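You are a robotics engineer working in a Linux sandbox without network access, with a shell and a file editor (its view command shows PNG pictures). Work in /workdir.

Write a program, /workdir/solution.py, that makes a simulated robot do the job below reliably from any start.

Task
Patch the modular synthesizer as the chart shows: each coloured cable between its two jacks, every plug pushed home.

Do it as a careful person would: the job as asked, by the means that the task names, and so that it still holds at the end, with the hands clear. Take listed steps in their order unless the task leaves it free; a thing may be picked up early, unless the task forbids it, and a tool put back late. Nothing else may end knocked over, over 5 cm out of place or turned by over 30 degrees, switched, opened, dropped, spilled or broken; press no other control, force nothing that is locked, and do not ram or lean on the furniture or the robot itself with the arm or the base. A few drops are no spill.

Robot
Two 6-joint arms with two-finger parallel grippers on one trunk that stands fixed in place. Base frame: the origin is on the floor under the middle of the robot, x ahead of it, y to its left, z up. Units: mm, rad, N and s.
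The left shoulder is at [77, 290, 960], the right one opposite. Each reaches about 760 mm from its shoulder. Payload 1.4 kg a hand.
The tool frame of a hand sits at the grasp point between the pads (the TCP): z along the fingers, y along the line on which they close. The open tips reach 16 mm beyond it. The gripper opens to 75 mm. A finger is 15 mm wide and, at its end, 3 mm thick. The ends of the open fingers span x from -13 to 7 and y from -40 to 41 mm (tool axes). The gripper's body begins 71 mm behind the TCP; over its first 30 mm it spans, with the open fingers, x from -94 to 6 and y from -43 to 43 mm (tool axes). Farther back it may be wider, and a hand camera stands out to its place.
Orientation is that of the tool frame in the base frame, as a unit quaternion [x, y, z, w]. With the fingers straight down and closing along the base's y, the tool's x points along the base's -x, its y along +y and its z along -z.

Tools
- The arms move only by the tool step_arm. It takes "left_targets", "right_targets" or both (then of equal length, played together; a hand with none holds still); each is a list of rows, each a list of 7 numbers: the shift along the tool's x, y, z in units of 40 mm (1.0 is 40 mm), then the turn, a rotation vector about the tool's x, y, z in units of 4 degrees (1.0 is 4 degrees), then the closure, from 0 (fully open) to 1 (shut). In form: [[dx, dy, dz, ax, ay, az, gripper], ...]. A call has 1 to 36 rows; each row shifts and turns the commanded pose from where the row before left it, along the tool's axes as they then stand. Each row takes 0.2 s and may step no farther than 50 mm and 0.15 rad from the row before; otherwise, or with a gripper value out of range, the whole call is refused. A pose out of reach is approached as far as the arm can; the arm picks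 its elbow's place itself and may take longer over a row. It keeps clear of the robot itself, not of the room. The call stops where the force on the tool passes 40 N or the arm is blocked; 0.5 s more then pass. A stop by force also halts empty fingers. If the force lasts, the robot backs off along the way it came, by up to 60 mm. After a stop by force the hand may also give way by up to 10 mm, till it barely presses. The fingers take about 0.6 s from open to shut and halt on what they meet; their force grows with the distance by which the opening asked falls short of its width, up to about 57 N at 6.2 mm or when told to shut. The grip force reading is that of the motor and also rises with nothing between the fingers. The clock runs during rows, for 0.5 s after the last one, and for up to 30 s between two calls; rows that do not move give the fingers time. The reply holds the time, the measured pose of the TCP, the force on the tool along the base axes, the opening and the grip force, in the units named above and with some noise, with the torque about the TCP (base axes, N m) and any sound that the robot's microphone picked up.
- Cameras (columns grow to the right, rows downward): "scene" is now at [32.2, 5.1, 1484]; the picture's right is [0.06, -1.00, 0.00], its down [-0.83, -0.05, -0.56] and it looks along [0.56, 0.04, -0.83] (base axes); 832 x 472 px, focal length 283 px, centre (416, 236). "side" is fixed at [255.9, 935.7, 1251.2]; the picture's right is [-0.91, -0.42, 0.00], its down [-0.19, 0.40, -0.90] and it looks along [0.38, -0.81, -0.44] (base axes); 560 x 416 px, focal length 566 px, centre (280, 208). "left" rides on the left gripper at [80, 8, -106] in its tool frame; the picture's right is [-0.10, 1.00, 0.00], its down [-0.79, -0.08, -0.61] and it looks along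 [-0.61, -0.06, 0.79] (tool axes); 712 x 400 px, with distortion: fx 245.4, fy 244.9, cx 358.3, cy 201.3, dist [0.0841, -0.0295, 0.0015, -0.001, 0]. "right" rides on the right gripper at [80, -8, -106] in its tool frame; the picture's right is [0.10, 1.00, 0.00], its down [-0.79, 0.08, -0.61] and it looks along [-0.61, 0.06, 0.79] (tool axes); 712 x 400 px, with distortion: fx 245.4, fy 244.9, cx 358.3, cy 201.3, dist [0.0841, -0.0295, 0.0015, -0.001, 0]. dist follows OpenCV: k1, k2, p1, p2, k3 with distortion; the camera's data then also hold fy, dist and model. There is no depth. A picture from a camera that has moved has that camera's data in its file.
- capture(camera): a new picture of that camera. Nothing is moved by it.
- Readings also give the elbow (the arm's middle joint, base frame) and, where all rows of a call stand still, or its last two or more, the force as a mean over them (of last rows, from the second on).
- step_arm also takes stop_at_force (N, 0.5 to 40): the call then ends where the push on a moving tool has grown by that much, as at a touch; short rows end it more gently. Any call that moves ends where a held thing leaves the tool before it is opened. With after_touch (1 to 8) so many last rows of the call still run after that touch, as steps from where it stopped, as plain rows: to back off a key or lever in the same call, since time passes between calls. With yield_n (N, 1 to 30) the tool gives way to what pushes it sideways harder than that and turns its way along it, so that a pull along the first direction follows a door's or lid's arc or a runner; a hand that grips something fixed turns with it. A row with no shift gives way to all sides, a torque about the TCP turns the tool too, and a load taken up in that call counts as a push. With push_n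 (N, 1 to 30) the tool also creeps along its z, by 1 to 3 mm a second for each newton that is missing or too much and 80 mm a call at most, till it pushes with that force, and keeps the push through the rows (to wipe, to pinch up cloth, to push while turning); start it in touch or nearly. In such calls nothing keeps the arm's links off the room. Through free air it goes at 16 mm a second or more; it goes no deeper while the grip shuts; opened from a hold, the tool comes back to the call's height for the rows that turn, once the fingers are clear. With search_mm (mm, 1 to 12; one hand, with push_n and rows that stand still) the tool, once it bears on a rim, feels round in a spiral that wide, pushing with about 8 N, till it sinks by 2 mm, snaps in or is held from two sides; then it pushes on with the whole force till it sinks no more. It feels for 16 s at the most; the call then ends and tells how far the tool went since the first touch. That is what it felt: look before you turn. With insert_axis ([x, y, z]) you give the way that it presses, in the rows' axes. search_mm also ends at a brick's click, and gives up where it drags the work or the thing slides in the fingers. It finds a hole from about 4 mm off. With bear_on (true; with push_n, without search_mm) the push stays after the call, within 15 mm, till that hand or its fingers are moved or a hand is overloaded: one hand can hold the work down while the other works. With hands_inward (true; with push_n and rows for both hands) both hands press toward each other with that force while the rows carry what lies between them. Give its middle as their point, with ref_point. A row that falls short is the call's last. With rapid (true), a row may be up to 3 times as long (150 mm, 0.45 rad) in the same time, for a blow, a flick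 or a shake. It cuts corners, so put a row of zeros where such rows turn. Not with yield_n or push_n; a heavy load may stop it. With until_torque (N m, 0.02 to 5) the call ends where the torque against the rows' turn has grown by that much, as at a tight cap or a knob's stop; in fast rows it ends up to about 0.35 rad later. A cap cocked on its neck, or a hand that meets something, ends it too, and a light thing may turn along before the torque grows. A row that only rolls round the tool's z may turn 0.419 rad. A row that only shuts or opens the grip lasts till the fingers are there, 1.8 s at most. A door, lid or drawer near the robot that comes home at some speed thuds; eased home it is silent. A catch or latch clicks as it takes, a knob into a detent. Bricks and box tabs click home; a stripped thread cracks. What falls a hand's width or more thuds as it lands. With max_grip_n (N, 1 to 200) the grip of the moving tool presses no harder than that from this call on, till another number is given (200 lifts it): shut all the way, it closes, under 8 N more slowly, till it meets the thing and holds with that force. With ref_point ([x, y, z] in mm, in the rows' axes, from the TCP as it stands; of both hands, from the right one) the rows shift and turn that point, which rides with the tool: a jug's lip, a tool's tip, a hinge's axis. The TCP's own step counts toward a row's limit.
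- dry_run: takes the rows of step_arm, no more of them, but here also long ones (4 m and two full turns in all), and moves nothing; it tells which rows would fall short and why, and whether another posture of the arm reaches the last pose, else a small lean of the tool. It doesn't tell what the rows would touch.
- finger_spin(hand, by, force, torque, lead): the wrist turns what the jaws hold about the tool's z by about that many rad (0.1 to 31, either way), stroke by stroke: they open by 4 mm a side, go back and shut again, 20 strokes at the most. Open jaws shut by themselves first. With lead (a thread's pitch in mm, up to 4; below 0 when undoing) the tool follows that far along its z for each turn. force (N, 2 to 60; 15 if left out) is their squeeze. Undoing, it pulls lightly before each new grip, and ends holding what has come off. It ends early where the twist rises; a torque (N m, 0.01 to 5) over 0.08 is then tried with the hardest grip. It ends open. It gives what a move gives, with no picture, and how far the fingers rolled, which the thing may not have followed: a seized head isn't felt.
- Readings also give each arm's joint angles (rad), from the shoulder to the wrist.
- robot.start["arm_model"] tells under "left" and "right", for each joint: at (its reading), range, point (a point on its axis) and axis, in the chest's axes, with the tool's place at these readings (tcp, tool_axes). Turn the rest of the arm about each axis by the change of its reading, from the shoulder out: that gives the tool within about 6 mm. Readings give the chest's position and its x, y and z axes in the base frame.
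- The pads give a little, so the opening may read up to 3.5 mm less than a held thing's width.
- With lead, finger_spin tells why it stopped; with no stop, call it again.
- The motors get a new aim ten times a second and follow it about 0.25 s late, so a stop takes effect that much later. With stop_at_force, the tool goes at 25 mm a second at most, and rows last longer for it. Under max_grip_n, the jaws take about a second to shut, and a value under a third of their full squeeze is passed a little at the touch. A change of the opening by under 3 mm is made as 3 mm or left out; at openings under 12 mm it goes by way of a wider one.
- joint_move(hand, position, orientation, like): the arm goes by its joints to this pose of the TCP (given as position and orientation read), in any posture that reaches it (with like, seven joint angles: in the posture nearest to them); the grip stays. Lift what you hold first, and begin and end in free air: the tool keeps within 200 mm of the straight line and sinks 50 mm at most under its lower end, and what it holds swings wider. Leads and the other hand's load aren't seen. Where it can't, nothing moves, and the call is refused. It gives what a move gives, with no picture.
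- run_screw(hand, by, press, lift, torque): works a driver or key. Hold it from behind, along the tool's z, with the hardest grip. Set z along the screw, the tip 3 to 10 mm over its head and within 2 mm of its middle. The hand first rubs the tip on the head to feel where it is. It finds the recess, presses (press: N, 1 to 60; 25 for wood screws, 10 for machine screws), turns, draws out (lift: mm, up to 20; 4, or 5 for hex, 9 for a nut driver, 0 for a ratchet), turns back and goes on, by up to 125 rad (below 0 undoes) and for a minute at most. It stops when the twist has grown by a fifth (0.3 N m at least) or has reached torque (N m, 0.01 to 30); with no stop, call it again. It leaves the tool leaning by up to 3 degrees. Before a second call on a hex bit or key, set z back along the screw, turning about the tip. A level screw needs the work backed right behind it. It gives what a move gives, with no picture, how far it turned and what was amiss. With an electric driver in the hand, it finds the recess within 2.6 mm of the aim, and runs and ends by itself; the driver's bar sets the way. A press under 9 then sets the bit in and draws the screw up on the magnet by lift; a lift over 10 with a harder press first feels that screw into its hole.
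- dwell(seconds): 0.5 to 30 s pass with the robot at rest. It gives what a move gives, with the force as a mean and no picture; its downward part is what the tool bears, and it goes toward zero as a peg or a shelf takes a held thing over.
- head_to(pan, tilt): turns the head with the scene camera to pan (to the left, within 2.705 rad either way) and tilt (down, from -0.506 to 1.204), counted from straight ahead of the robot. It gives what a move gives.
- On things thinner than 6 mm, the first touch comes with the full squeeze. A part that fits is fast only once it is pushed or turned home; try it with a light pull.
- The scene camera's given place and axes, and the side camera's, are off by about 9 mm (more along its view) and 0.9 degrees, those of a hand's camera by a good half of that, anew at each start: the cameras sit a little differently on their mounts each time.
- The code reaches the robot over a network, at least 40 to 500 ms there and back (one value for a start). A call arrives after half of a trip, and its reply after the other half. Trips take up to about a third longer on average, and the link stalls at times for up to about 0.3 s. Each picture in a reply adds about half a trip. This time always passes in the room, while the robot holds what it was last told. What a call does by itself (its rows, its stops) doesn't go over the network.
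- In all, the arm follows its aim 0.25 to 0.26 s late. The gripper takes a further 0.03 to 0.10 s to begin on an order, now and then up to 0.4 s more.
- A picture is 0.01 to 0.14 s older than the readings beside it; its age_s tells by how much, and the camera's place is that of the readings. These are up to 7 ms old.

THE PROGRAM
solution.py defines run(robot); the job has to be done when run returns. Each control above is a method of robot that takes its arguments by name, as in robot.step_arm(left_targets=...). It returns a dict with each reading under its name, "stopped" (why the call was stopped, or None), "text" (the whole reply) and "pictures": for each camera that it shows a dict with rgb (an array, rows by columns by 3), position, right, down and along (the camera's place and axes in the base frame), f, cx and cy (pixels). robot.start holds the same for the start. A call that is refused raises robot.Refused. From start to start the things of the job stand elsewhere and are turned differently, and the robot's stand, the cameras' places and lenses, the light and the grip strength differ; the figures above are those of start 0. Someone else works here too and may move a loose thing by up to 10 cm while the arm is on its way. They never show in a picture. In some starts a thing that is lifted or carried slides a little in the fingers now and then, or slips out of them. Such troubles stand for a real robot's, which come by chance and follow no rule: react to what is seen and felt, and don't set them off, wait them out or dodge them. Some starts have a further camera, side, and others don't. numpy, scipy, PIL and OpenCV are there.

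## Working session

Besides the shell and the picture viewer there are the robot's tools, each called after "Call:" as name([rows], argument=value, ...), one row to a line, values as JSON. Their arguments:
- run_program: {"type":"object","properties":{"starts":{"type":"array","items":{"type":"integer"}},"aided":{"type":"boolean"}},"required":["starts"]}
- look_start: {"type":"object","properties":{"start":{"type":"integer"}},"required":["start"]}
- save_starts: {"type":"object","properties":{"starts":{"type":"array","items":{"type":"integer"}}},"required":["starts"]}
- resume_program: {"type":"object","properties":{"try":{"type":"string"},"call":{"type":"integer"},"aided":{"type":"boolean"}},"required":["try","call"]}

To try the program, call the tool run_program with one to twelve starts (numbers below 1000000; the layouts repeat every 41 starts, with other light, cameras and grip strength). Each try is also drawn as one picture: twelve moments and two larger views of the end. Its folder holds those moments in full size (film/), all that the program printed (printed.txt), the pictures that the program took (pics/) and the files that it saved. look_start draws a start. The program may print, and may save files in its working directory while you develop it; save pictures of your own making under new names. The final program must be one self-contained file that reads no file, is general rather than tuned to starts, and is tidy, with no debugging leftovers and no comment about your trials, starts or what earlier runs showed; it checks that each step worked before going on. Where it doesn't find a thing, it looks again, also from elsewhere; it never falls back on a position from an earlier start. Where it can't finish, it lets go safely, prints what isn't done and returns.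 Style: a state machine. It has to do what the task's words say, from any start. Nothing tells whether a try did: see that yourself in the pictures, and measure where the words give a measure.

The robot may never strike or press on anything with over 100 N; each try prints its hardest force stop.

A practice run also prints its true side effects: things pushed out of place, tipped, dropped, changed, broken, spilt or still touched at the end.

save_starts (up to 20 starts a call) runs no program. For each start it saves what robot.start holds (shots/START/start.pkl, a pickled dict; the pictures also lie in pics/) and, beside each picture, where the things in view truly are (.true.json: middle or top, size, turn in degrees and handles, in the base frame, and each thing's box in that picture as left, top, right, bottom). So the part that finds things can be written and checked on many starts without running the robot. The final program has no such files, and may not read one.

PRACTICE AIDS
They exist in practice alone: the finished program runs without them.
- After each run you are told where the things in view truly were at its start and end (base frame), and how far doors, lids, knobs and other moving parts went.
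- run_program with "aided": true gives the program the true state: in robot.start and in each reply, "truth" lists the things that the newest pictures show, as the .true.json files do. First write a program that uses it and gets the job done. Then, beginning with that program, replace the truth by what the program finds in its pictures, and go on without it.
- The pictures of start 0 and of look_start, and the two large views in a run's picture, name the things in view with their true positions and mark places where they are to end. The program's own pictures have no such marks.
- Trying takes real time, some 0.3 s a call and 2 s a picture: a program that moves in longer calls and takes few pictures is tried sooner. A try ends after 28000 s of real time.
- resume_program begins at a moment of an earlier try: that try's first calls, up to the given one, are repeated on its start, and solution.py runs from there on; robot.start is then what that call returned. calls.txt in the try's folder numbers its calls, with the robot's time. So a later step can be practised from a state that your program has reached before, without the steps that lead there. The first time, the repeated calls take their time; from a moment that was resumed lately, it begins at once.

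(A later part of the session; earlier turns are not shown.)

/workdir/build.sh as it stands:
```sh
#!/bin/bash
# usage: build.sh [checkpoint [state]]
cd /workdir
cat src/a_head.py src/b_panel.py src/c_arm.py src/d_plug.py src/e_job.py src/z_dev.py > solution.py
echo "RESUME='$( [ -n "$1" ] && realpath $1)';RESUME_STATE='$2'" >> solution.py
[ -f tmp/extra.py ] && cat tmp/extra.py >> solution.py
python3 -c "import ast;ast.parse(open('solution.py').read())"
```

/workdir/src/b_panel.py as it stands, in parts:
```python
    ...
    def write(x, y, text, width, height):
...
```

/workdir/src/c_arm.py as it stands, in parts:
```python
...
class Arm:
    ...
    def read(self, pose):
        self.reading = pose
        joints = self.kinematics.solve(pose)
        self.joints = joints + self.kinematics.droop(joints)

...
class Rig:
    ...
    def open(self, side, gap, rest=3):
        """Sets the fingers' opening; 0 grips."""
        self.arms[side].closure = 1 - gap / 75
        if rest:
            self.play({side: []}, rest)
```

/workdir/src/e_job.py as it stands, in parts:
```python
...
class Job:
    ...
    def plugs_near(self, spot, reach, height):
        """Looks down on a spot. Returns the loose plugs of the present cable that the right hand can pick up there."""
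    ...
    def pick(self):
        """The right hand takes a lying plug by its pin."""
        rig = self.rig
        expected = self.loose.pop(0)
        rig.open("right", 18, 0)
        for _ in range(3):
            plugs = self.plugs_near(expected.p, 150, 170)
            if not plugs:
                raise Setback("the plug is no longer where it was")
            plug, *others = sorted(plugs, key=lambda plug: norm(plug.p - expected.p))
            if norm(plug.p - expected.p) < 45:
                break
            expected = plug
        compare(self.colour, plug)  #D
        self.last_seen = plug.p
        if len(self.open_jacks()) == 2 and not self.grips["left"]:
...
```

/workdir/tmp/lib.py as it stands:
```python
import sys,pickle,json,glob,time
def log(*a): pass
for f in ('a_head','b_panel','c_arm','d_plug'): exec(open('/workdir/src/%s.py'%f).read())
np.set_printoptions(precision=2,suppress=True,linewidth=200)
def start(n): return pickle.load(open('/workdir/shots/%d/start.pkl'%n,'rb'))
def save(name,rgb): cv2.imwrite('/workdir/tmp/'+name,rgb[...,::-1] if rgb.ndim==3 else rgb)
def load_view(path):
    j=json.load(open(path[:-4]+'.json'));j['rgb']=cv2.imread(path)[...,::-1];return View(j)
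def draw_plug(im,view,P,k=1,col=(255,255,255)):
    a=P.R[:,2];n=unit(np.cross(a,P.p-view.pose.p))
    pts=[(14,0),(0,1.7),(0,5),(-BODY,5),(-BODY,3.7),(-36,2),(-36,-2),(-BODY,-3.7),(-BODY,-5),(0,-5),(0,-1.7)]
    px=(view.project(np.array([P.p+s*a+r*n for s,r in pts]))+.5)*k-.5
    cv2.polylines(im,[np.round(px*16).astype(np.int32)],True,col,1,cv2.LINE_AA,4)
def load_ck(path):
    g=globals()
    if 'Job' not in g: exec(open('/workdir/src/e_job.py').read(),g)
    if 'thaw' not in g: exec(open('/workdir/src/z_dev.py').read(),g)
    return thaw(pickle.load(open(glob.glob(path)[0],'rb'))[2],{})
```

Call:
run_program(starts=[32,37,23,34,1,2,7,17], aided=true)

```text
start 32: the program ran to its end; ended at 882 s after 533 calls; force stops 0; side effects: none; picture: runs/025_start32/film.png
truly, at the start (base frame, mm): yellow synth cable middle [437.0, -53.0, 751.0]; yellow mini plug middle [330.0, -19.0, 754.0], turned -98.0 degrees; yellow mini plug middle [324.0, -54.0, 754.0], turned -98.0 degrees; red synth cable middle [426.0, -122.0, 751.0]; red mini plug middle [319.0, -88.0, 754.0], turned -98.0 degrees; red mini plug middle [314.0, -123.0, 754.0], turned -98.0 degrees; blue synth cable middle [406.0, -260.0, 751.0]; blue mini plug middle [299.0, -226.0, 754.0], turned -98.0 degrees; blue mini plug middle [294.0, -262.0, 754.0], turned -98.0 degrees; green synth cable middle [447.0, 16.0, 751.0]; green mini plug middle [340.0, 51.0, 754.0], turned -98.0 degrees; green mini plug middle [335.0, 15.0, 754.0], turned -98.0 degrees; purple synth cable middle [416.0, -191.0, 751.0]; purple mini plug middle [309.0, -157.0, 754.0], turned -98.0 degrees; purple mini plug middle [304.0, -193.0, 754.0], turned -98.0 degrees; cable board middle [400.0,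 -118.0, 744.0], turned -98.0 degrees
truly, at the end (base frame, mm): yellow synth cable middle [500.0, 395.0, 827.0]; yellow mini plug middle [435.0, 356.0, 799.0], turned -1.0 degrees; yellow mini plug middle [434.0, 422.0, 799.0], turned 58.0 degrees; red synth cable middle [503.0, 323.0, 820.0]; red mini plug middle [437.0, 290.0, 799.0], turned 7.0 degrees; red mini plug middle [436.0, 323.0, 799.0], turned 80.0 degrees; blue synth cable middle [497.0, 221.0, 828.0]; blue mini plug middle [440.0, 158.0, 799.0], turned -1.0 degrees; blue mini plug middle [438.0, 257.0, 799.0], turned 70.0 degrees; green synth cable middle [495.0, 317.0, 814.0]; green mini plug middle [439.0, 224.0, 799.0], turned 8.0 degrees; green mini plug middle [476.0, 406.0, 799.0], turned 59.0 degrees; purple synth cable middle [518.0, 202.0, 820.0]; purple mini plug middle [483.0, 143.0, 799.0], turned -2.0 degrees; purple mini plug middle [440.0, 191.0, 799.0], turned 66.0 degrees; modular tempo knob middle [520.0, 408.0, 796.0], turned to 70.0 degrees (shut 0.0, open 270.0)
truly, parts that move: modular tempo knob turns from 0 (shut) to 270 (open) degrees: 70 at the start, 70 to 70 on the way, 70 at the end; modular decay knob turns from 0 (shut) to 270 (open) degrees: 181 at the start, 181 to 181 on the way, 181 at the end; modular tune knob turns from 0 (shut) to 270 (open) degrees: 107 at the start, 107 to 107 on the way, 107 at the end; modular gain knob turns from 0 (shut) to 270 (open) degrees: 218 at the start, 218 to 218 on the way, 218 at the end; modular cutoff knob turns from 0 (shut) to 270 (open) degrees: 144 at the start, 144 to 144 on the way, 144 at the end
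red, pick: the plug is no longer where it was
The patch is complete.

start 37: the program ran to its end; ended at 889 s after 604 calls; force stops 0; side effects: none; picture: runs/025_start37/film.png
truly, at the start (base frame, mm): yellow synth cable middle [501.0, 80.0, 751.0]; yellow mini plug middle [389.0, 86.0, 754.0], turned -84.0 degrees; yellow mini plug middle [393.0, 51.0, 754.0], turned -84.0 degrees; red synth cable middle [508.0, 10.0, 751.0]; red mini plug middle [396.0, 17.0, 754.0], turned -84.0 degrees; red mini plug middle [400.0, -19.0, 754.0], turned -84.0 degrees; blue synth cable middle [522.0, -129.0, 751.0]; blue mini plug middle [410.0, -122.0, 754.0], turned -84.0 degrees; blue mini plug middle [414.0, -158.0, 754.0], turned -84.0 degrees; green synth cable middle [495.0, 149.0, 751.0]; green mini plug middle [382.0, 156.0, 754.0], turned -84.0 degrees; green mini plug middle [386.0, 120.0, 754.0], turned -84.0 degrees; purple synth cable middle [515.0, -60.0, 751.0]; purple mini plug middle [403.0, -53.0, 754.0], turned -84.0 degrees; purple mini plug middle [407.0, -89.0, 754.0], turned -84.0 degrees; cable board middle [482.0, 7.0, 744.0], turned -84.0 degrees
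truly, at the end (base frame, mm): yellow synth cable middle [614.0, 517.0, 829.0]; yellow mini plug middle [539.0, 494.0, 799.0], turned -24.0 degrees; yellow mini plug middle [556.0, 558.0, 799.0], turned 46.0 degrees; red synth cable middle [592.0, 446.0, 825.0]; red mini plug middle [521.0, 431.0, 799.0], turned -13.0 degrees; red mini plug middle [530.0, 462.0, 799.0], turned 49.0 degrees; blue synth cable middle [557.0, 346.0, 828.0]; blue mini plug middle [486.0, 303.0, 799.0], turned -12.0 degrees; blue mini plug middle [512.0, 399.0, 799.0], turned 45.0 degrees; green synth cable middle [585.0, 442.0, 816.0]; green mini plug middle [503.0, 367.0, 799.0], turned -21.0 degrees; green mini plug middle [592.0, 531.0, 799.0], turned 32.0 degrees; purple synth cable middle [572.0, 322.0, 821.0]; purple mini plug middle [522.0, 276.0, 799.0], turned -33.0 degrees; purple mini plug middle [494.0, 335.0, 799.0], turned 45.0 degrees; modular synthesizer middle [565.0, 401.0, 765.0], turned -106.0 degrees
truly, parts that move: modular gain knob turns from 0 (shut) to 270 (open) degrees: 218 at the start, 218 to 218 on the way, 218 at the end; modular cutoff knob turns from 0 (shut) to 270 (open) degrees: 144 at the start, 144 to 144 on the way, 144 at the end; modular tune knob turns from 0 (shut) to 270 (open) degrees: 107 at the start, 107 to 107 on the way, 107 at the end; modular decay knob turns from 0 (shut) to 270 (open) degrees: 181 at the start, 181 to 181 on the way, 181 at the end; modular tempo knob turns from 0 (shut) to 270 (open) degrees: 70 at the start, 70 to 70 on the way, 70 at the end
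The patch is complete.

start 23: the program ran to its end; ended at 749 s after 491 calls; force stops 0; side effects: none; picture: runs/025_start23/film.png
truly, at the start (base frame, mm): yellow synth cable middle [477.0, 26.0, 751.0]; yellow mini plug middle [372.0, 67.0, 754.0], turned -102.0 degrees; yellow mini plug middle [365.0, 31.0, 754.0], turned -102.0 degrees; red synth cable middle [463.0, -42.0, 751.0]; red mini plug middle [358.0, -2.0, 754.0], turned -102.0 degrees; red mini plug middle [351.0, -37.0, 754.0], turned -102.0 degrees; blue synth cable middle [435.0, -179.0, 751.0]; blue mini plug middle [330.0, -139.0, 754.0], turned -102.0 degrees; blue mini plug middle [322.0, -174.0, 754.0], turned -102.0 degrees; green synth cable middle [492.0, 95.0, 751.0]; green mini plug middle [387.0, 135.0, 754.0], turned -102.0 degrees; green mini plug middle [379.0, 100.0, 754.0], turned -102.0 degrees; purple synth cable middle [449.0, -111.0, 751.0]; purple mini plug middle [344.0, -71.0, 754.0], turned -102.0 degrees; purple mini plug middle [337.0, -106.0, 754.0], turned -102.0 degrees; cable board middle [437.0, -37.0, 744.0], turned -102.0 degrees
truly, at the end (base frame, mm): yellow synth cable middle [541.0, 498.0, 830.0]; yellow mini plug middle [478.0, 453.0, 799.0], turned 9.0 degrees; yellow mini plug middle [475.0, 519.0, 799.0], turned 66.0 degrees; red synth cable middle [545.0, 423.0, 825.0]; red mini plug middle [482.0, 387.0, 799.0], turned -1.0 degrees; red mini plug middle [480.0, 420.0, 799.0], turned 69.0 degrees; blue synth cable middle [543.0, 319.0, 827.0]; blue mini plug middle [488.0, 255.0, 799.0], turned 0.0 degrees; blue mini plug middle [483.0, 354.0, 799.0], turned 77.0 degrees; green synth cable middle [540.0, 415.0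, 815.0]; green mini plug middle [485.0, 321.0, 799.0], turned 5.0 degrees; green mini plug middle [518.0, 505.0, 799.0], turned 63.0 degrees; purple synth cable middle [564.0, 300.0, 820.0]; purple mini plug middle [531.0, 241.0, 799.0], turned 2.0 degrees; purple mini plug middle [487.0, 288.0, 799.0], turned 68.0 degrees; modular synthesizer middle [532.0, 373.0, 765.0], turned -87.0 degrees
truly, parts that move: modular tune knob turns from 0 (shut) to 270 (open) degrees: 107 at the start, 107 to 107 on the way, 107 at the end; modular decay knob turns from 0 (shut) to 270 (open) degrees: 181 at the start, 181 to 181 on the way, 181 at the end; modular gain knob turns from 0 (shut) to 270 (open) degrees: 218 at the start, 218 to 218 on the way, 218 at the end; modular cutoff knob turns from 0 (shut) to 270 (open) degrees: 144 at the start, 144 to 144 on the way, 144 at the end; modular tempo knob turns from 0 (shut) to 270 (open) degrees: 70 at the start, 70 to 70 on the way, 70 at the end
The patch is complete.

start 34: the program ran to its end; ended at 732 s after 456 calls; force stops 0; side effects: none; picture: runs/025_start34/film.png
truly, at the start (base frame, mm): yellow synth cable middle [458.0, -60.0, 751.0]; yellow mini plug middle [347.0, -40.0, 754.0], turned -91.0 degrees; yellow mini plug middle [346.0, -76.0, 754.0], turned -91.0 degrees; red synth cable middle [456.0, -130.0, 751.0]; red mini plug middle [346.0, -110.0, 754.0], turned -91.0 degrees; red mini plug middle [345.0, -146.0, 754.0], turned -91.0 degrees; blue synth cable middle [454.0, -270.0, 751.0]; blue mini plug middle [343.0, -250.0, 754.0], turned -91.0 degrees; blue mini plug middle [343.0, -286.0, 754.0], turned -91.0 degrees; green synth cable middle [459.0, 10.0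, 751.0]; green mini plug middle [348.0, 30.0, 754.0], turned -91.0 degrees; green mini plug middle [348.0, -6.0, 754.0], turned -91.0 degrees; purple synth cable middle [455.0, -200.0, 751.0]; purple mini plug middle [345.0, -180.0, 754.0], turned -91.0 degrees; purple mini plug middle [344.0, -216.0, 754.0], turned -91.0 degrees; cable board middle [429.0, -129.0, 744.0], turned -91.0 degrees
truly, at the end (base frame, mm): yellow synth cable middle [483.0, 400.0, 829.0]; yellow mini plug middle [416.0, 359.0, 799.0], turned -8.0 degrees; yellow mini plug middle [416.0, 425.0, 799.0], turned 64.0 degrees; red synth cable middle [480.0, 332.0, 825.0]; red mini plug middle [416.0, 293.0, 799.0], turned -9.0 degrees; red mini plug middle [416.0, 326.0, 799.0], turned 96.0 degrees; blue synth cable middle [476.0, 222.0, 826.0]; blue mini plug middle [417.0, 161.0, 799.0], turned -3.0 degrees; blue mini plug middle [417.0, 260.0, 799.0], turned 69.0 degrees; green synth cable middle [477.0, 320.0, 815.0]; green mini plug middle [417.0, 227.0, 799.0], turned -6.0 degrees; green mini plug middle [458.0, 409.0, 799.0], turned 70.0 degrees; purple synth cable middle [496.0, 203.0, 819.0]; purple mini plug middle [459.0, 145.0, 799.0], turned -6.0 degrees; purple mini plug middle [417.0, 194.0, 799.0], turned 66.0 degrees; modular tempo knob middle [502.0, 409.0, 796.0], turned to 70.0 degrees (shut 0.0, open 270.0)
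truly, parts that move: modular tempo knob turns from 0 (shut) to 270 (open) degrees: 70 at the start, 70 to 70 on the way, 70 at the end; modular decay knob turns from 0 (shut) to 270 (open) degrees: 181 at the start, 181 to 181 on the way, 181 at the end; modular tune knob turns from 0 (shut) to 270 (open) degrees: 107 at the start, 107 to 107 on the way, 107 at the end; modular gain knob turns from 0 (shut) to 270 (open) degrees: 218 at the start, 218 to 218 on the way, 218 at the end; modular cutoff knob turns from 0 (shut) to 270 (open) degrees: 144 at the start, 144 to 144 on the way, 144 at the end
The patch is complete.

start 1: the program ran to its end; ended at 732 s after 539 calls; force stops 0; side effects: none; picture: runs/025_start1/film.png
truly, at the start (base frame, mm): yellow synth cable middle [545.0, -34.0, 751.0]; yellow mini plug middle [434.0, -22.0, 754.0], turned -87.0 degrees; yellow mini plug middle [435.0, -58.0, 754.0], turned -87.0 degrees; red synth cable middle [549.0, -104.0, 751.0]; red mini plug middle [437.0, -92.0, 754.0], turned -87.0 degrees; red mini plug middle [439.0, -128.0, 754.0], turned -87.0 degrees; blue synth cable middle [556.0, -244.0, 751.0]; blue mini plug middle [444.0, -232.0, 754.0], turned -87.0 degrees; blue mini plug middle [446.0, -268.0, 754.0], turned -87.0 degrees; green synth cable middle [542.0, 35.0, 751.0]; green mini plug middle [430.0, 48.0, 754.0], turned -87.0 degrees; green mini plug middle [432.0, 12.0, 754.0], turned -87.0 degrees; purple synth cable middle [552.0, -174.0, 751.0]; purple mini plug middle [441.0, -162.0, 754.0], turned -87.0 degrees; purple mini plug middle [442.0, -198.0, 754.0], turned -87.0 degrees; modular gain knob middle [504.0, 155.0, 796.0], turned to 218.0 degrees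 (shut 0.0, open 270.0)
truly, at the end (base frame, mm): yellow synth cable middle [551.0, 407.0, 827.0]; yellow mini plug middle [477.0, 384.0, 799.0], turned -18.0 degrees; yellow mini plug middle [494.0, 448.0, 799.0], turned 42.0 degrees; red synth cable middle [532.0, 337.0, 825.0]; red mini plug middle [460.0, 321.0, 799.0], turned -22.0 degrees; red mini plug middle [468.0, 353.0, 799.0], turned 44.0 degrees; blue synth cable middle [496.0, 239.0, 830.0]; blue mini plug middle [426.0, 193.0, 799.0], turned -12.0 degrees; blue mini plug middle [451.0, 289.0, 799.0], turned 50.0 degrees; green synth cable middle [526.0, 331.0, 815.0]; green mini plug middle [443.0, 257.0, 799.0], turned -18.0 degrees; green mini plug middle [530.0, 421.0, 799.0], turned 55.0 degrees; purple synth cable middle [511.0, 215.0, 822.0]; purple mini plug middle [462.0, 166.0, 799.0], turned -23.0 degrees; purple mini plug middle [434.0, 225.0, 799.0], turned 43.0 degrees; modular synthesizer middle [504.0, 292.0, 765.0], turned -105.0 degrees
truly, parts that move: modular gain knob turns from 0 (shut) to 270 (open) degrees: 218 at the start, 218 to 218 on the way, 218 at the end; modular cutoff knob turns from 0 (shut) to 270 (open) degrees: 144 at the start, 144 to 144 on the way, 144 at the end; modular decay knob turns from 0 (shut) to 270 (open) degrees: 181 at the start, 181 to 181 on the way, 181 at the end; modular tune knob turns from 0 (shut) to 270 (open) degrees: 107 at the start, 107 to 107 on the way, 107 at the end; modular tempo knob turns from 0 (shut) to 270 (open) degrees: 70 at the start, 70 to 70 on the way, 70 at the end
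The patch is complete.

start 2: the program ran to its end; ended at 753 s after 468 calls; force stops 0; side effects: none; picture: runs/025_start2/film.png
truly, at the start (base frame, mm): yellow synth cable middle [510.0, 16.0, 751.0]; yellow mini plug middle [399.0, 34.0, 754.0], turned -90.0 degrees; yellow mini plug middle [399.0, -2.0, 754.0], turned -90.0 degrees; red synth cable middle [509.0, -54.0, 751.0]; red mini plug middle [399.0, -36.0, 754.0], turned -90.0 degrees; red mini plug middle [398.0, -72.0, 754.0], turned -90.0 degrees; blue synth cable middle [509.0, -194.0, 751.0]; blue mini plug middle [398.0, -176.0, 754.0], turned -90.0 degrees; blue mini plug middle [398.0, -212.0, 754.0], turned -90.0 degrees; green synth cable middle [510.0, 86.0, 751.0]; green mini plug middle [399.0, 104.0, 754.0], turned -90.0 degrees; green mini plug middle [399.0, 68.0, 754.0], turned -90.0 degrees; purple synth cable middle [509.0, -124.0, 751.0]; purple mini plug middle [398.0, -106.0, 754.0], turned -90.0 degrees; purple mini plug middle [398.0, -142.0, 754.0], turned -90.0 degrees; modular gain knob middle [510.0, 242.0, 796.0], turned to 218.0 degrees (shut 0.0, open 270.0)
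truly, at the end (base frame, mm): yellow synth cable middle [480.0, 496.0, 829.0]; yellow mini plug middle [416.0, 453.0, 799.0], turned 3.0 degrees; yellow mini plug middle [413.0, 519.0, 799.0], turned 62.0 degrees; red synth cable middle [483.0, 422.0, 825.0]; red mini plug middle [418.0, 387.0, 799.0], turned 4.0 degrees; red mini plug middle [417.0, 420.0, 799.0], turned 64.0 degrees; blue synth cable middle [479.0, 319.0, 827.0]; blue mini plug middle [424.0, 255.0, 799.0], turned 2.0 degrees; blue mini plug middle [420.0, 354.0, 799.0], turned 79.0 degrees; green synth cable middle [479.0, 416.0, 815.0]; green mini plug middle [421.0, 321.0, 799.0], turned 2.0 degrees; green mini plug middle [455.0, 504.0, 799.0], turned 68.0 degrees; purple synth cable middle [500.0, 300.0, 820.0]; purple mini plug middle [466.0, 241.0, 799.0], turned 5.0 degrees; purple mini plug middle [422.0, 288.0, 799.0], turned 63.0 degrees; modular tune knob middle [502.0, 440.0, 796.0], turned to 107.0 degrees (shut 0.0, open 270.0)
truly, parts that move: modular gain knob turns from 0 (shut) to 270 (open) degrees: 218 at the start, 218 to 218 on the way, 218 at the end; modular tune knob turns from 0 (shut) to 270 (open) degrees: 107 at the start, 107 to 107 on the way, 107 at the end; modular cutoff knob turns from 0 (shut) to 270 (open) degrees: 144 at the start, 144 to 144 on the way, 144 at the end; modular decay knob turns from 0 (shut) to 270 (open) degrees: 181 at the start, 181 to 181 on the way, 181 at the end; modular tempo knob turns from 0 (shut) to 270 (open) degrees: 70 at the start, 70 to 70 on the way, 70 at the end
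The patch is complete.

start 7: the program ran to its end; ended at 853 s after 493 calls; force stops 0; side effects: none; picture: runs/025_start7/film.png
truly, at the start (base frame, mm): yellow synth cable middle [489.0, 53.0, 751.0]; yellow mini plug middle [378.0, 70.0, 754.0], turned -89.0 degrees; yellow mini plug middle [378.0, 34.0, 754.0], turned -89.0 degrees; red synth cable middle [490.0, -17.0, 751.0]; red mini plug middle [378.0, 0.0, 754.0], turned -89.0 degrees; red mini plug middle [379.0, -36.0, 754.0], turned -89.0 degrees; blue synth cable middle [491.0, -157.0, 751.0]; blue mini plug middle [380.0, -140.0, 754.0], turned -89.0 degrees; blue mini plug middle [380.0, -176.0, 754.0], turned -89.0 degrees; green synth cable middle [488.0, 123.0, 751.0]; green mini plug middle [377.0, 140.0, 754.0], turned -89.0 degrees; green mini plug middle [377.0, 104.0, 754.0], turned -89.0 degrees; purple synth cable middle [490.0, -87.0, 751.0]; purple mini plug middle [379.0, -70.0, 754.0], turned -89.0 degrees; purple mini plug middle [380.0, -106.0, 754.0], turned -89.0 degrees; cable board middle [463.0, -17.0, 744.0], turned -89.0 degrees
truly, at the end (base frame, mm): yellow synth cable middle [486.0, 494.0, 829.0]; yellow mini plug middle [427.0, 444.0, 799.0], turned -1.0 degrees; yellow mini plug middle [416.0, 509.0, 799.0], turned 72.0 degrees; red synth cable middle [498.0, 422.0, 824.0]; red mini plug middle [438.0, 379.0, 799.0], turned 18.0 degrees; red mini plug middle [432.0, 411.0, 799.0], turned 91.0 degrees; blue synth cable middle [506.0, 319.0, 828.0]; blue mini plug middle [459.0, 249.0, 799.0], turned 14.0 degrees; blue mini plug middle [443.0, 346.0, 799.0], turned 74.0 degrees; green synth cable middle [492.0, 413.0, 814.0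]; green mini plug middle [448.0, 313.0, 799.0], turned 18.0 degrees; green mini plug middle [460.0, 500.0, 799.0], turned 75.0 degrees; purple synth cable middle [529.0, 303.0, 821.0]; purple mini plug middle [503.0, 239.0, 799.0], turned 11.0 degrees; purple mini plug middle [454.0, 281.0, 799.0], turned 81.0 degrees; modular tempo knob middle [503.0, 507.0, 796.0], turned to 70.0 degrees (shut 0.0, open 270.0)
truly, parts that move: modular tempo knob turns from 0 (shut) to 270 (open) degrees: 70 at the start, 70 to 70 on the way, 70 at the end; modular gain knob turns from 0 (shut) to 270 (open) degrees: 218 at the start, 218 to 218 on the way, 218 at the end; modular decay knob turns from 0 (shut) to 270 (open) degrees: 181 at the start, 181 to 181 on the way, 181 at the end; modular cutoff knob turns from 0 (shut) to 270 (open) degrees: 144 at the start, 144 to 144 on the way, 144 at the end; modular tune knob turns from 0 (shut) to 270 (open) degrees: 107 at the start, 107 to 107 on the way, 107 at the end
The patch is complete.

start 17: the program ran to its end; ended at 723 s after 483 calls; force stops 0; side effects: none; picture: runs/025_start17/film.png
truly, at the start (base frame, mm): yellow synth cable middle [584.0, -25.0, 751.0]; yellow mini plug middle [472.0, -16.0, 754.0], turned -85.0 degrees; yellow mini plug middle [475.0, -52.0, 754.0], turned -85.0 degrees; red synth cable middle [589.0, -94.0, 751.0]; red mini plug middle [477.0, -86.0, 754.0], turned -85.0 degrees; red mini plug middle [480.0, -121.0, 754.0], turned -85.0 degrees; blue synth cable middle [601.0, -234.0, 751.0]; blue mini plug middle [489.0, -225.0, 754.0], turned -85.0 degrees; blue mini plug middle [492.0, -261.0, 754.0], turned -85.0 degrees; green synth cable middle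 [578.0, 45.0, 751.0]; green mini plug middle [466.0, 54.0, 754.0], turned -85.0 degrees; green mini plug middle [469.0, 18.0, 754.0], turned -85.0 degrees; purple synth cable middle [595.0, -164.0, 751.0]; purple mini plug middle [483.0, -155.0, 754.0], turned -85.0 degrees; purple mini plug middle [486.0, -191.0, 754.0], turned -85.0 degrees; modular gain knob middle [588.0, 150.0, 796.0], turned to 218.0 degrees (shut 0.0, open 270.0)
truly, at the end (base frame, mm): yellow synth cable middle [561.0, 407.0, 832.0]; yellow mini plug middle [497.0, 362.0, 799.0], turned 1.0 degrees; yellow mini plug middle [495.0, 428.0, 799.0], turned 64.0 degrees; red synth cable middle [563.0, 333.0, 826.0]; red mini plug middle [499.0, 296.0, 799.0], turned 6.0 degrees; red mini plug middle [498.0, 329.0, 799.0], turned 68.0 degrees; blue synth cable middle [562.0, 226.0, 839.0]; blue mini plug middle [502.0, 164.0, 799.0], turned -11.0 degrees; blue mini plug middle [500.0, 263.0, 799.0], turned 62.0 degrees; green synth cable middle [560.0, 323.0, 815.0]; green mini plug middle [500.0, 230.0, 799.0], turned -22.0 degrees; green mini plug middle [538.0, 412.0, 799.0], turned 62.0 degrees; purple synth cable middle [577.0, 211.0, 823.0]; purple mini plug middle [544.0, 148.0, 799.0], turned -1.0 degrees; purple mini plug middle [501.0, 197.0, 799.0], turned 65.0 degrees; modular tempo knob middle [582.0, 413.0, 796.0], turned to 70.0 degrees (shut 0.0, open 270.0)
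truly, parts that move: modular gain knob turns from 0 (shut) to 270 (open) degrees: 218 at the start, 218 to 218 on the way, 218 at the end; modular tempo knob turns from 0 (shut) to 270 (open) degrees: 70 at the start, 70 to 70 on the way, 70 at the end; modular decay knob turns from 0 (shut) to 270 (open) degrees: 181 at the start, 181 to 181 on the way, 181 at the end; modular cutoff knob turns from 0 (shut) to 270 (open) degrees: 144 at the start, 144 to 144 on the way, 144 at the end; modular tune knob turns from 0 (shut) to 270 (open) degrees: 107 at the start, 107 to 107 on the way, 107 at the end
The patch is complete.
```

```bash
cd /workdir; for s in 32 37 23 34 1 2 7 17; do echo "== $s: probes $(grep -c '===== probe' runs/025_start$s/log.txt) shifts $(grep -c '===== shift' runs/025_start$s/log.txt)"; grep -E "SETBACK|left the tool|thud|pop|slid" runs/025_start$s/log.txt | cut -c1-220; grep -E "\] gap " runs/025_start$s/log.txt | awk '{printf "%s ", $5}'; echo;  grep -E "\] take " runs/025_start$s/log.txt | awk '{printf "%s ", $5}'; echo; grep -E "\] aim " runs/025_start$s/log.txt | awk '{printf "%s ", $5}'; echo; grep -E "\] landmarks " runs/025_start$s/log.txt | awk '{printf "%s ", $5}'; echo; done
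```

```text
== 32: probes 14 shifts 3
[243 t417 w306] SETBACK pick the plug is no longer where it was
2.0 2.0 2.0 2.0 8.8 2.0 2.0 8.7 2.0 2.0 8.6 2.0 2.0 
0.85 1.0 0.82 0.94 0.93 1.0 0.92 0.99 0.93 0.87 
1.0 1.0 1.0 0.99 1.0 1.0 1.0 1.0 0.98 1.0 
23 20 20 17 12 16 22 17 19 21 13 16 20 16 19 20 16 17 10 10 10 19 14 19 16 9 15 19 16 18 16 16 18 
== 37: probes 25 shifts 0
2.0 2.0 2.0 8.7 2.0 8.4 2.0 8.4 2.0 1.7 8.4 2.0 8.7 2.0 8.7 2.0 
0.99 0.99 0.97 1.0 1.0 0.88 0.94 1.0 0.94 1.0 
1.0 1.0 1.0 1.0 1.0 1.0 1.0 1.0 1.0 1.0 
23 21 19 19 12 16 21 19 18 18 14 19 20 19 18 19 18 17 15 13 15 21 18 19 19 13 16 19 18 20 19 17 18 
== 23: probes 15 shifts 0
2.0 8.5 2.0 2.0 2.0 2.0 2.0 2.0 2.0 2.0 2.0 
0.99 0.99 1.0 0.94 1.0 0.91 0.96 0.96 0.82 0.98 
1.0 1.0 1.0 1.0 1.0 1.0 1.0 1.0 1.0 1.0 
21 19 19 15 13 15 21 18 19 19 13 16 20 19 17 19 18 17 8 10 11 20 13 19 15 11 15 18 16 18 16 16 19 
== 34: probes 12 shifts 0
2.1 2.1 2.1 2.1 2.1 2.1 2.1 2.1 2.1 2.1 
0.99 0.94 1.0 0.98 0.98 0.98 0.95 0.8 0.79 0.95 
1.0 1.0 1.0 1.0 1.0 1.0 1.0 1.0 1.0 1.0 
22 20 20 17 12 16 22 18 19 20 15 18 21 19 18 19 17 18 11 11 13 21 15 18 16 10 15 19 16 18 17 17 20 
== 1: probes 19 shifts 0
2.0 2.0 2.0 2.0 1.7 8.5 2.0 1.7 8.8 2.0 2.0 2.0 
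1.0 1.0 1.0 1.0 1.0 0.99 0.94 0.98 0.93 0.99 
1.0 1.0 1.0 1.0 1.0 1.0 1.0 1.0 1.0 1.0 
21 21 20 15 12 15 22 18 20 19 14 18 20 18 19 19 19 19 10 10 11 20 13 19 16 11 16 18 18 17 18 16 20 
== 2: probes 15 shifts 0
1.9 1.9 1.9 1.9 1.9 1.9 1.9 1.9 1.9 1.9 
0.99 0.96 0.99 0.99 1.0 0.89 0.93 0.99 0.97 0.98 
1.0 1.0 1.0 0.99 1.0 1.0 1.0 1.0 1.0 1.0 
23 19 19 16 11 16 21 18 21 19 13 17 21 18 18 19 18 17 10 10 11 19 16 19 18 11 14 17 17 17 17 16 17 
== 7: probes 13 shifts 0
8.5 2.0 8.6 2.0 2.0 8.6 2.0 2.0 2.0 8.4 2.0 2.0 2.0 2.0 
0.97 0.91 0.99 0.99 0.97 0.98 0.86 0.94 0.85 0.94 
1.0 1.0 1.0 1.0 1.0 1.0 1.0 1.0 1.0 1.0 
22 19 20 14 12 15 22 17 21 17 12 18 21 17 18 20 17 19 10 11 12 20 13 20 16 10 14 19 15 20 17 18 18 
== 17: probes 11 shifts 0
1.8 8.6 1.8 1.8 1.8 1.8 1.8 8.3 1.8 8.6 1.8 1.8 1.8 
0.99 0.97 1.0 0.98 0.97 0.94 0.96 0.85 0.99 0.89 
1.0 1.0 1.0 1.0 1.0 1.0 1.0 1.0 1.0 1.0 
22 21 19 17 13 16 21 18 18 19 14 17 21 19 18 19 16 17 11 8 11 19 13 19 15 9 14 16 16 17 16 16 18 
```

View /workdir/runs/025_start32/film.png

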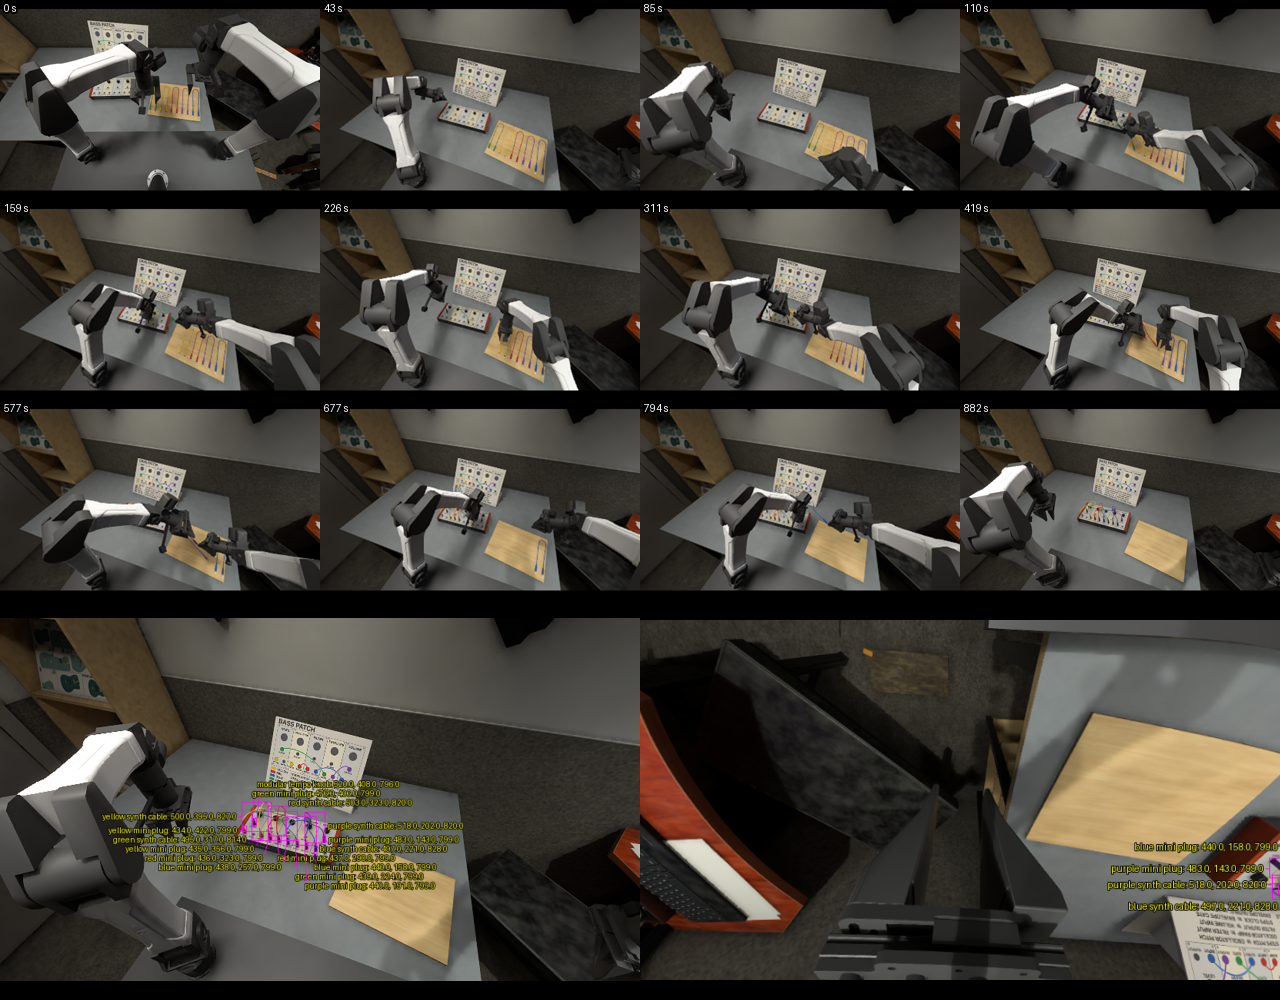

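```bash
cd /workdir && awk -F'[[ ]' '$2>=208 && $2<=256' runs/025_start32/log.txt | cut -c1-150; python3 tmp/show.py 25:32 208 256 3 0.6
```

```text
[209 t363 w277]    lying [ 303.55 -121.33  754.  ] 170.74 1.0 True
[209 t363 w277]    lying [308.73 -85.34 754.01] 170.51 1.0 True
[209 t363 w277]    lying [413.42  95.71 754.  ] 177.01 0.58 False
[209 t363 w277] ===== pick red
[211 t366 w279]    lying [307.71 -84.5  754.  ] 171.42 1.0 True
[211 t366 w279]    lying [ 302.67 -120.43  754.  ] 171.3 1.0 True
[211 t366 w279]    lying [ 411.85 -133.74  754.  ] 165.53 0.42 True
[211 t366 w279]    truth-est [ 0.41 -1.86  0.  ] in plug frame [ 0.   -1.78 -0.68] tilt 90 est 90
[211 t366 w279] ===== shift red
[218 t376 w282] gap 8.8 [ 0.18 -0.36 -0.9 ]
[223 t384 w287] ===== pick red
[226 t388 w288]    lying [338.91 -96.31 754.  ] 177.7 1.0 True
[226 t388 w288]    lying [ 314.11 -121.73  754.  ] 169.49 1.0 True
[226 t388 w288]    lying [ 423.36 -105.94  754.01] -10.44 0.4 True
[226 t388 w288]    truth-est [ 0.1  -0.25 -0.  ] in plug frame [-0.   -0.24 -0.11] tilt 90 est 90
[231 t396 w291] gap 2.0 [-1.71 -2.73 -2.92]
[232 t398 w292] ===== decide red
[232 t398 w292] ===== present red
[232 t398 w292] station [378.67 -42.03 849.84] [ 0.22  0.84 -0.5 ]
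[233 t402 w295] ===== take red
[236 t405 w297] take 0.93 [-2.36 -1.72  1.19] [0.3  0.42 0.  ]
[236 t405 w297]    truth-est [-3.33  0.68  0.  ] in plug frame [ 3.38 -0.16  0.28] tilt 51 est 52
[239 t410 w300] gaps 8.6 2.0
[241 t413 w302] ===== decide red
[241 t413 w302] ===== pick red
[243 t417 w306]    lying [436.25 -68.4  754.  ] -131.52 0.49 True
[243 t417 w306]    lying [ 395.65 -107.62  754.  ] -171.98 0.42 True
[243 t417 w306] SETBACK pick the plug is no longer where it was
[245 t417 w308] ===== recover red
[246 t421 w310] ===== decide red
[246 t421 w310] ===== lay red
[255 t441 w327]    lying [342.04 -79.76 754.  ] -134.18 1.0 True
[255 t441 w327]    lying [410.95  95.75 754.  ] -179.92 0.66 False
[255 t441 w327]    lying [441.35 148.7  754.  ] 58.92 0.46 True
[255 t441 w327] ===== pick red
12 (1132, 1497, 3)
```

View /workdir/tmp/a.png

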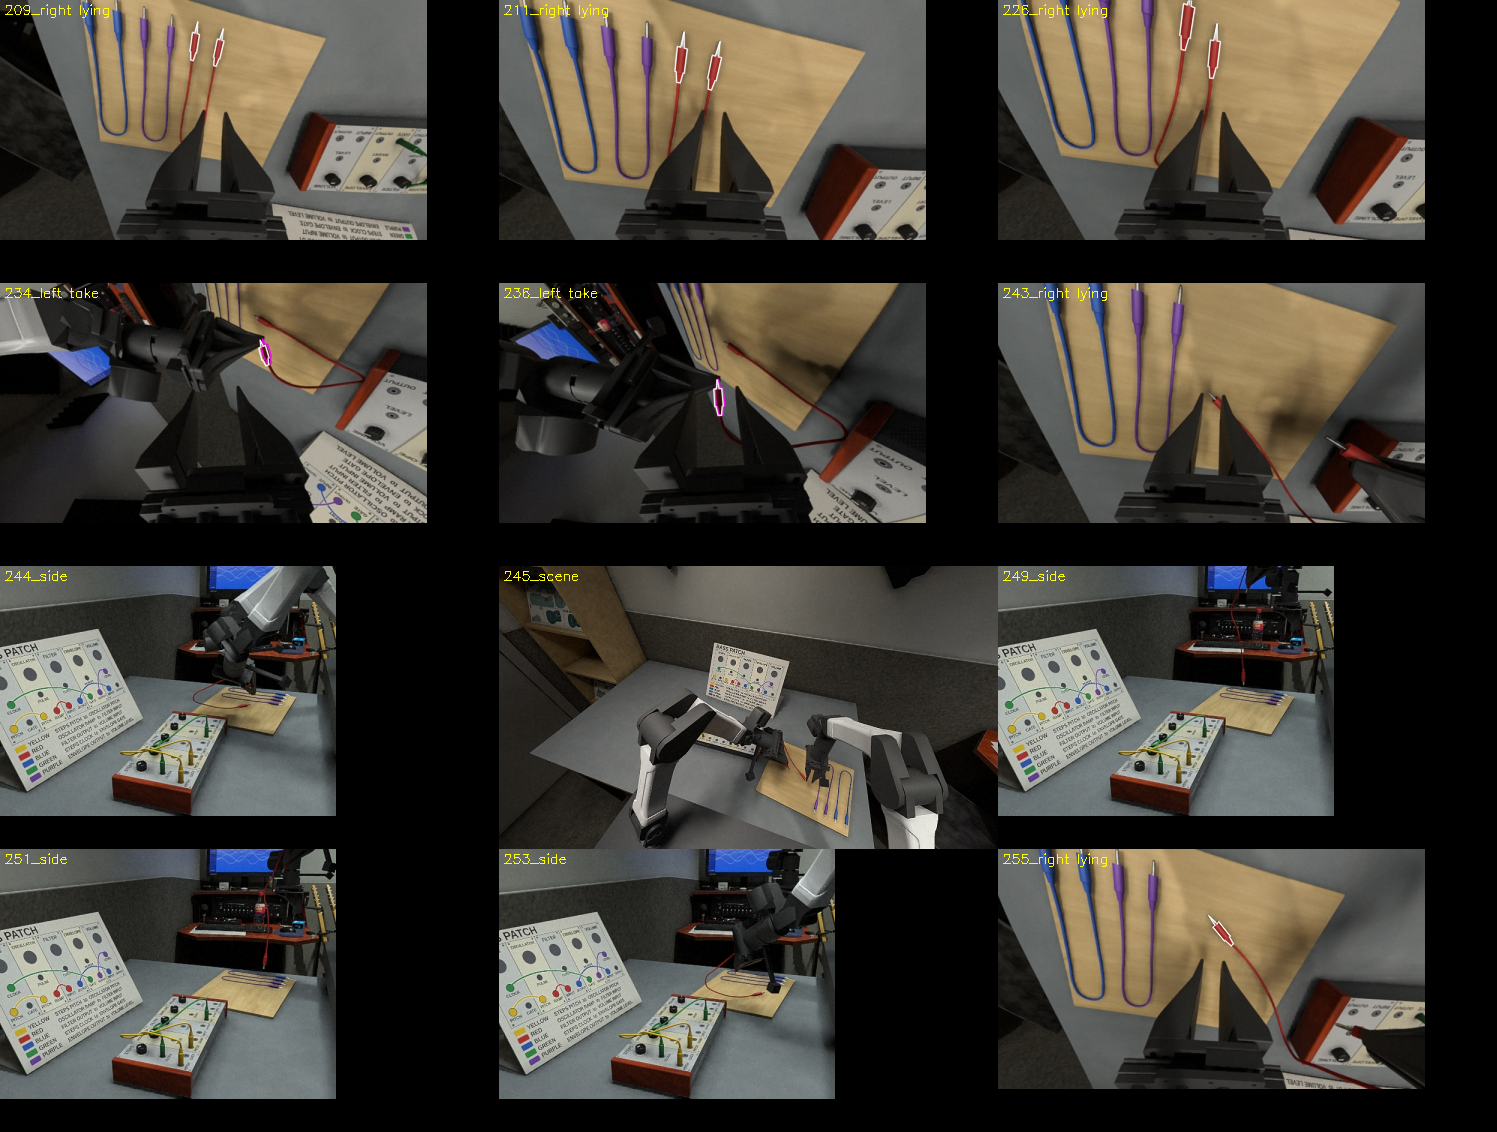

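```bash
cd /workdir && python3 - <<'EOF'
p='src/e_job.py'; s=open(p).read()
def rep(a,b,n=1):
    global s
    assert s.count(a)==n,(a,s.count(a))
    s=s.replace(a,b)
rep('''            plugs = self.plugs_near(expected.p, 150, 170)
''','''            plugs = self.plugs_near(expected.p, 150, 170) or self.plugs_near(expected.p + [80, 0, 0], 200, 220)
''')
open(p,'w').write(s)
EOF
./build.sh
```

```text
(no output)
```

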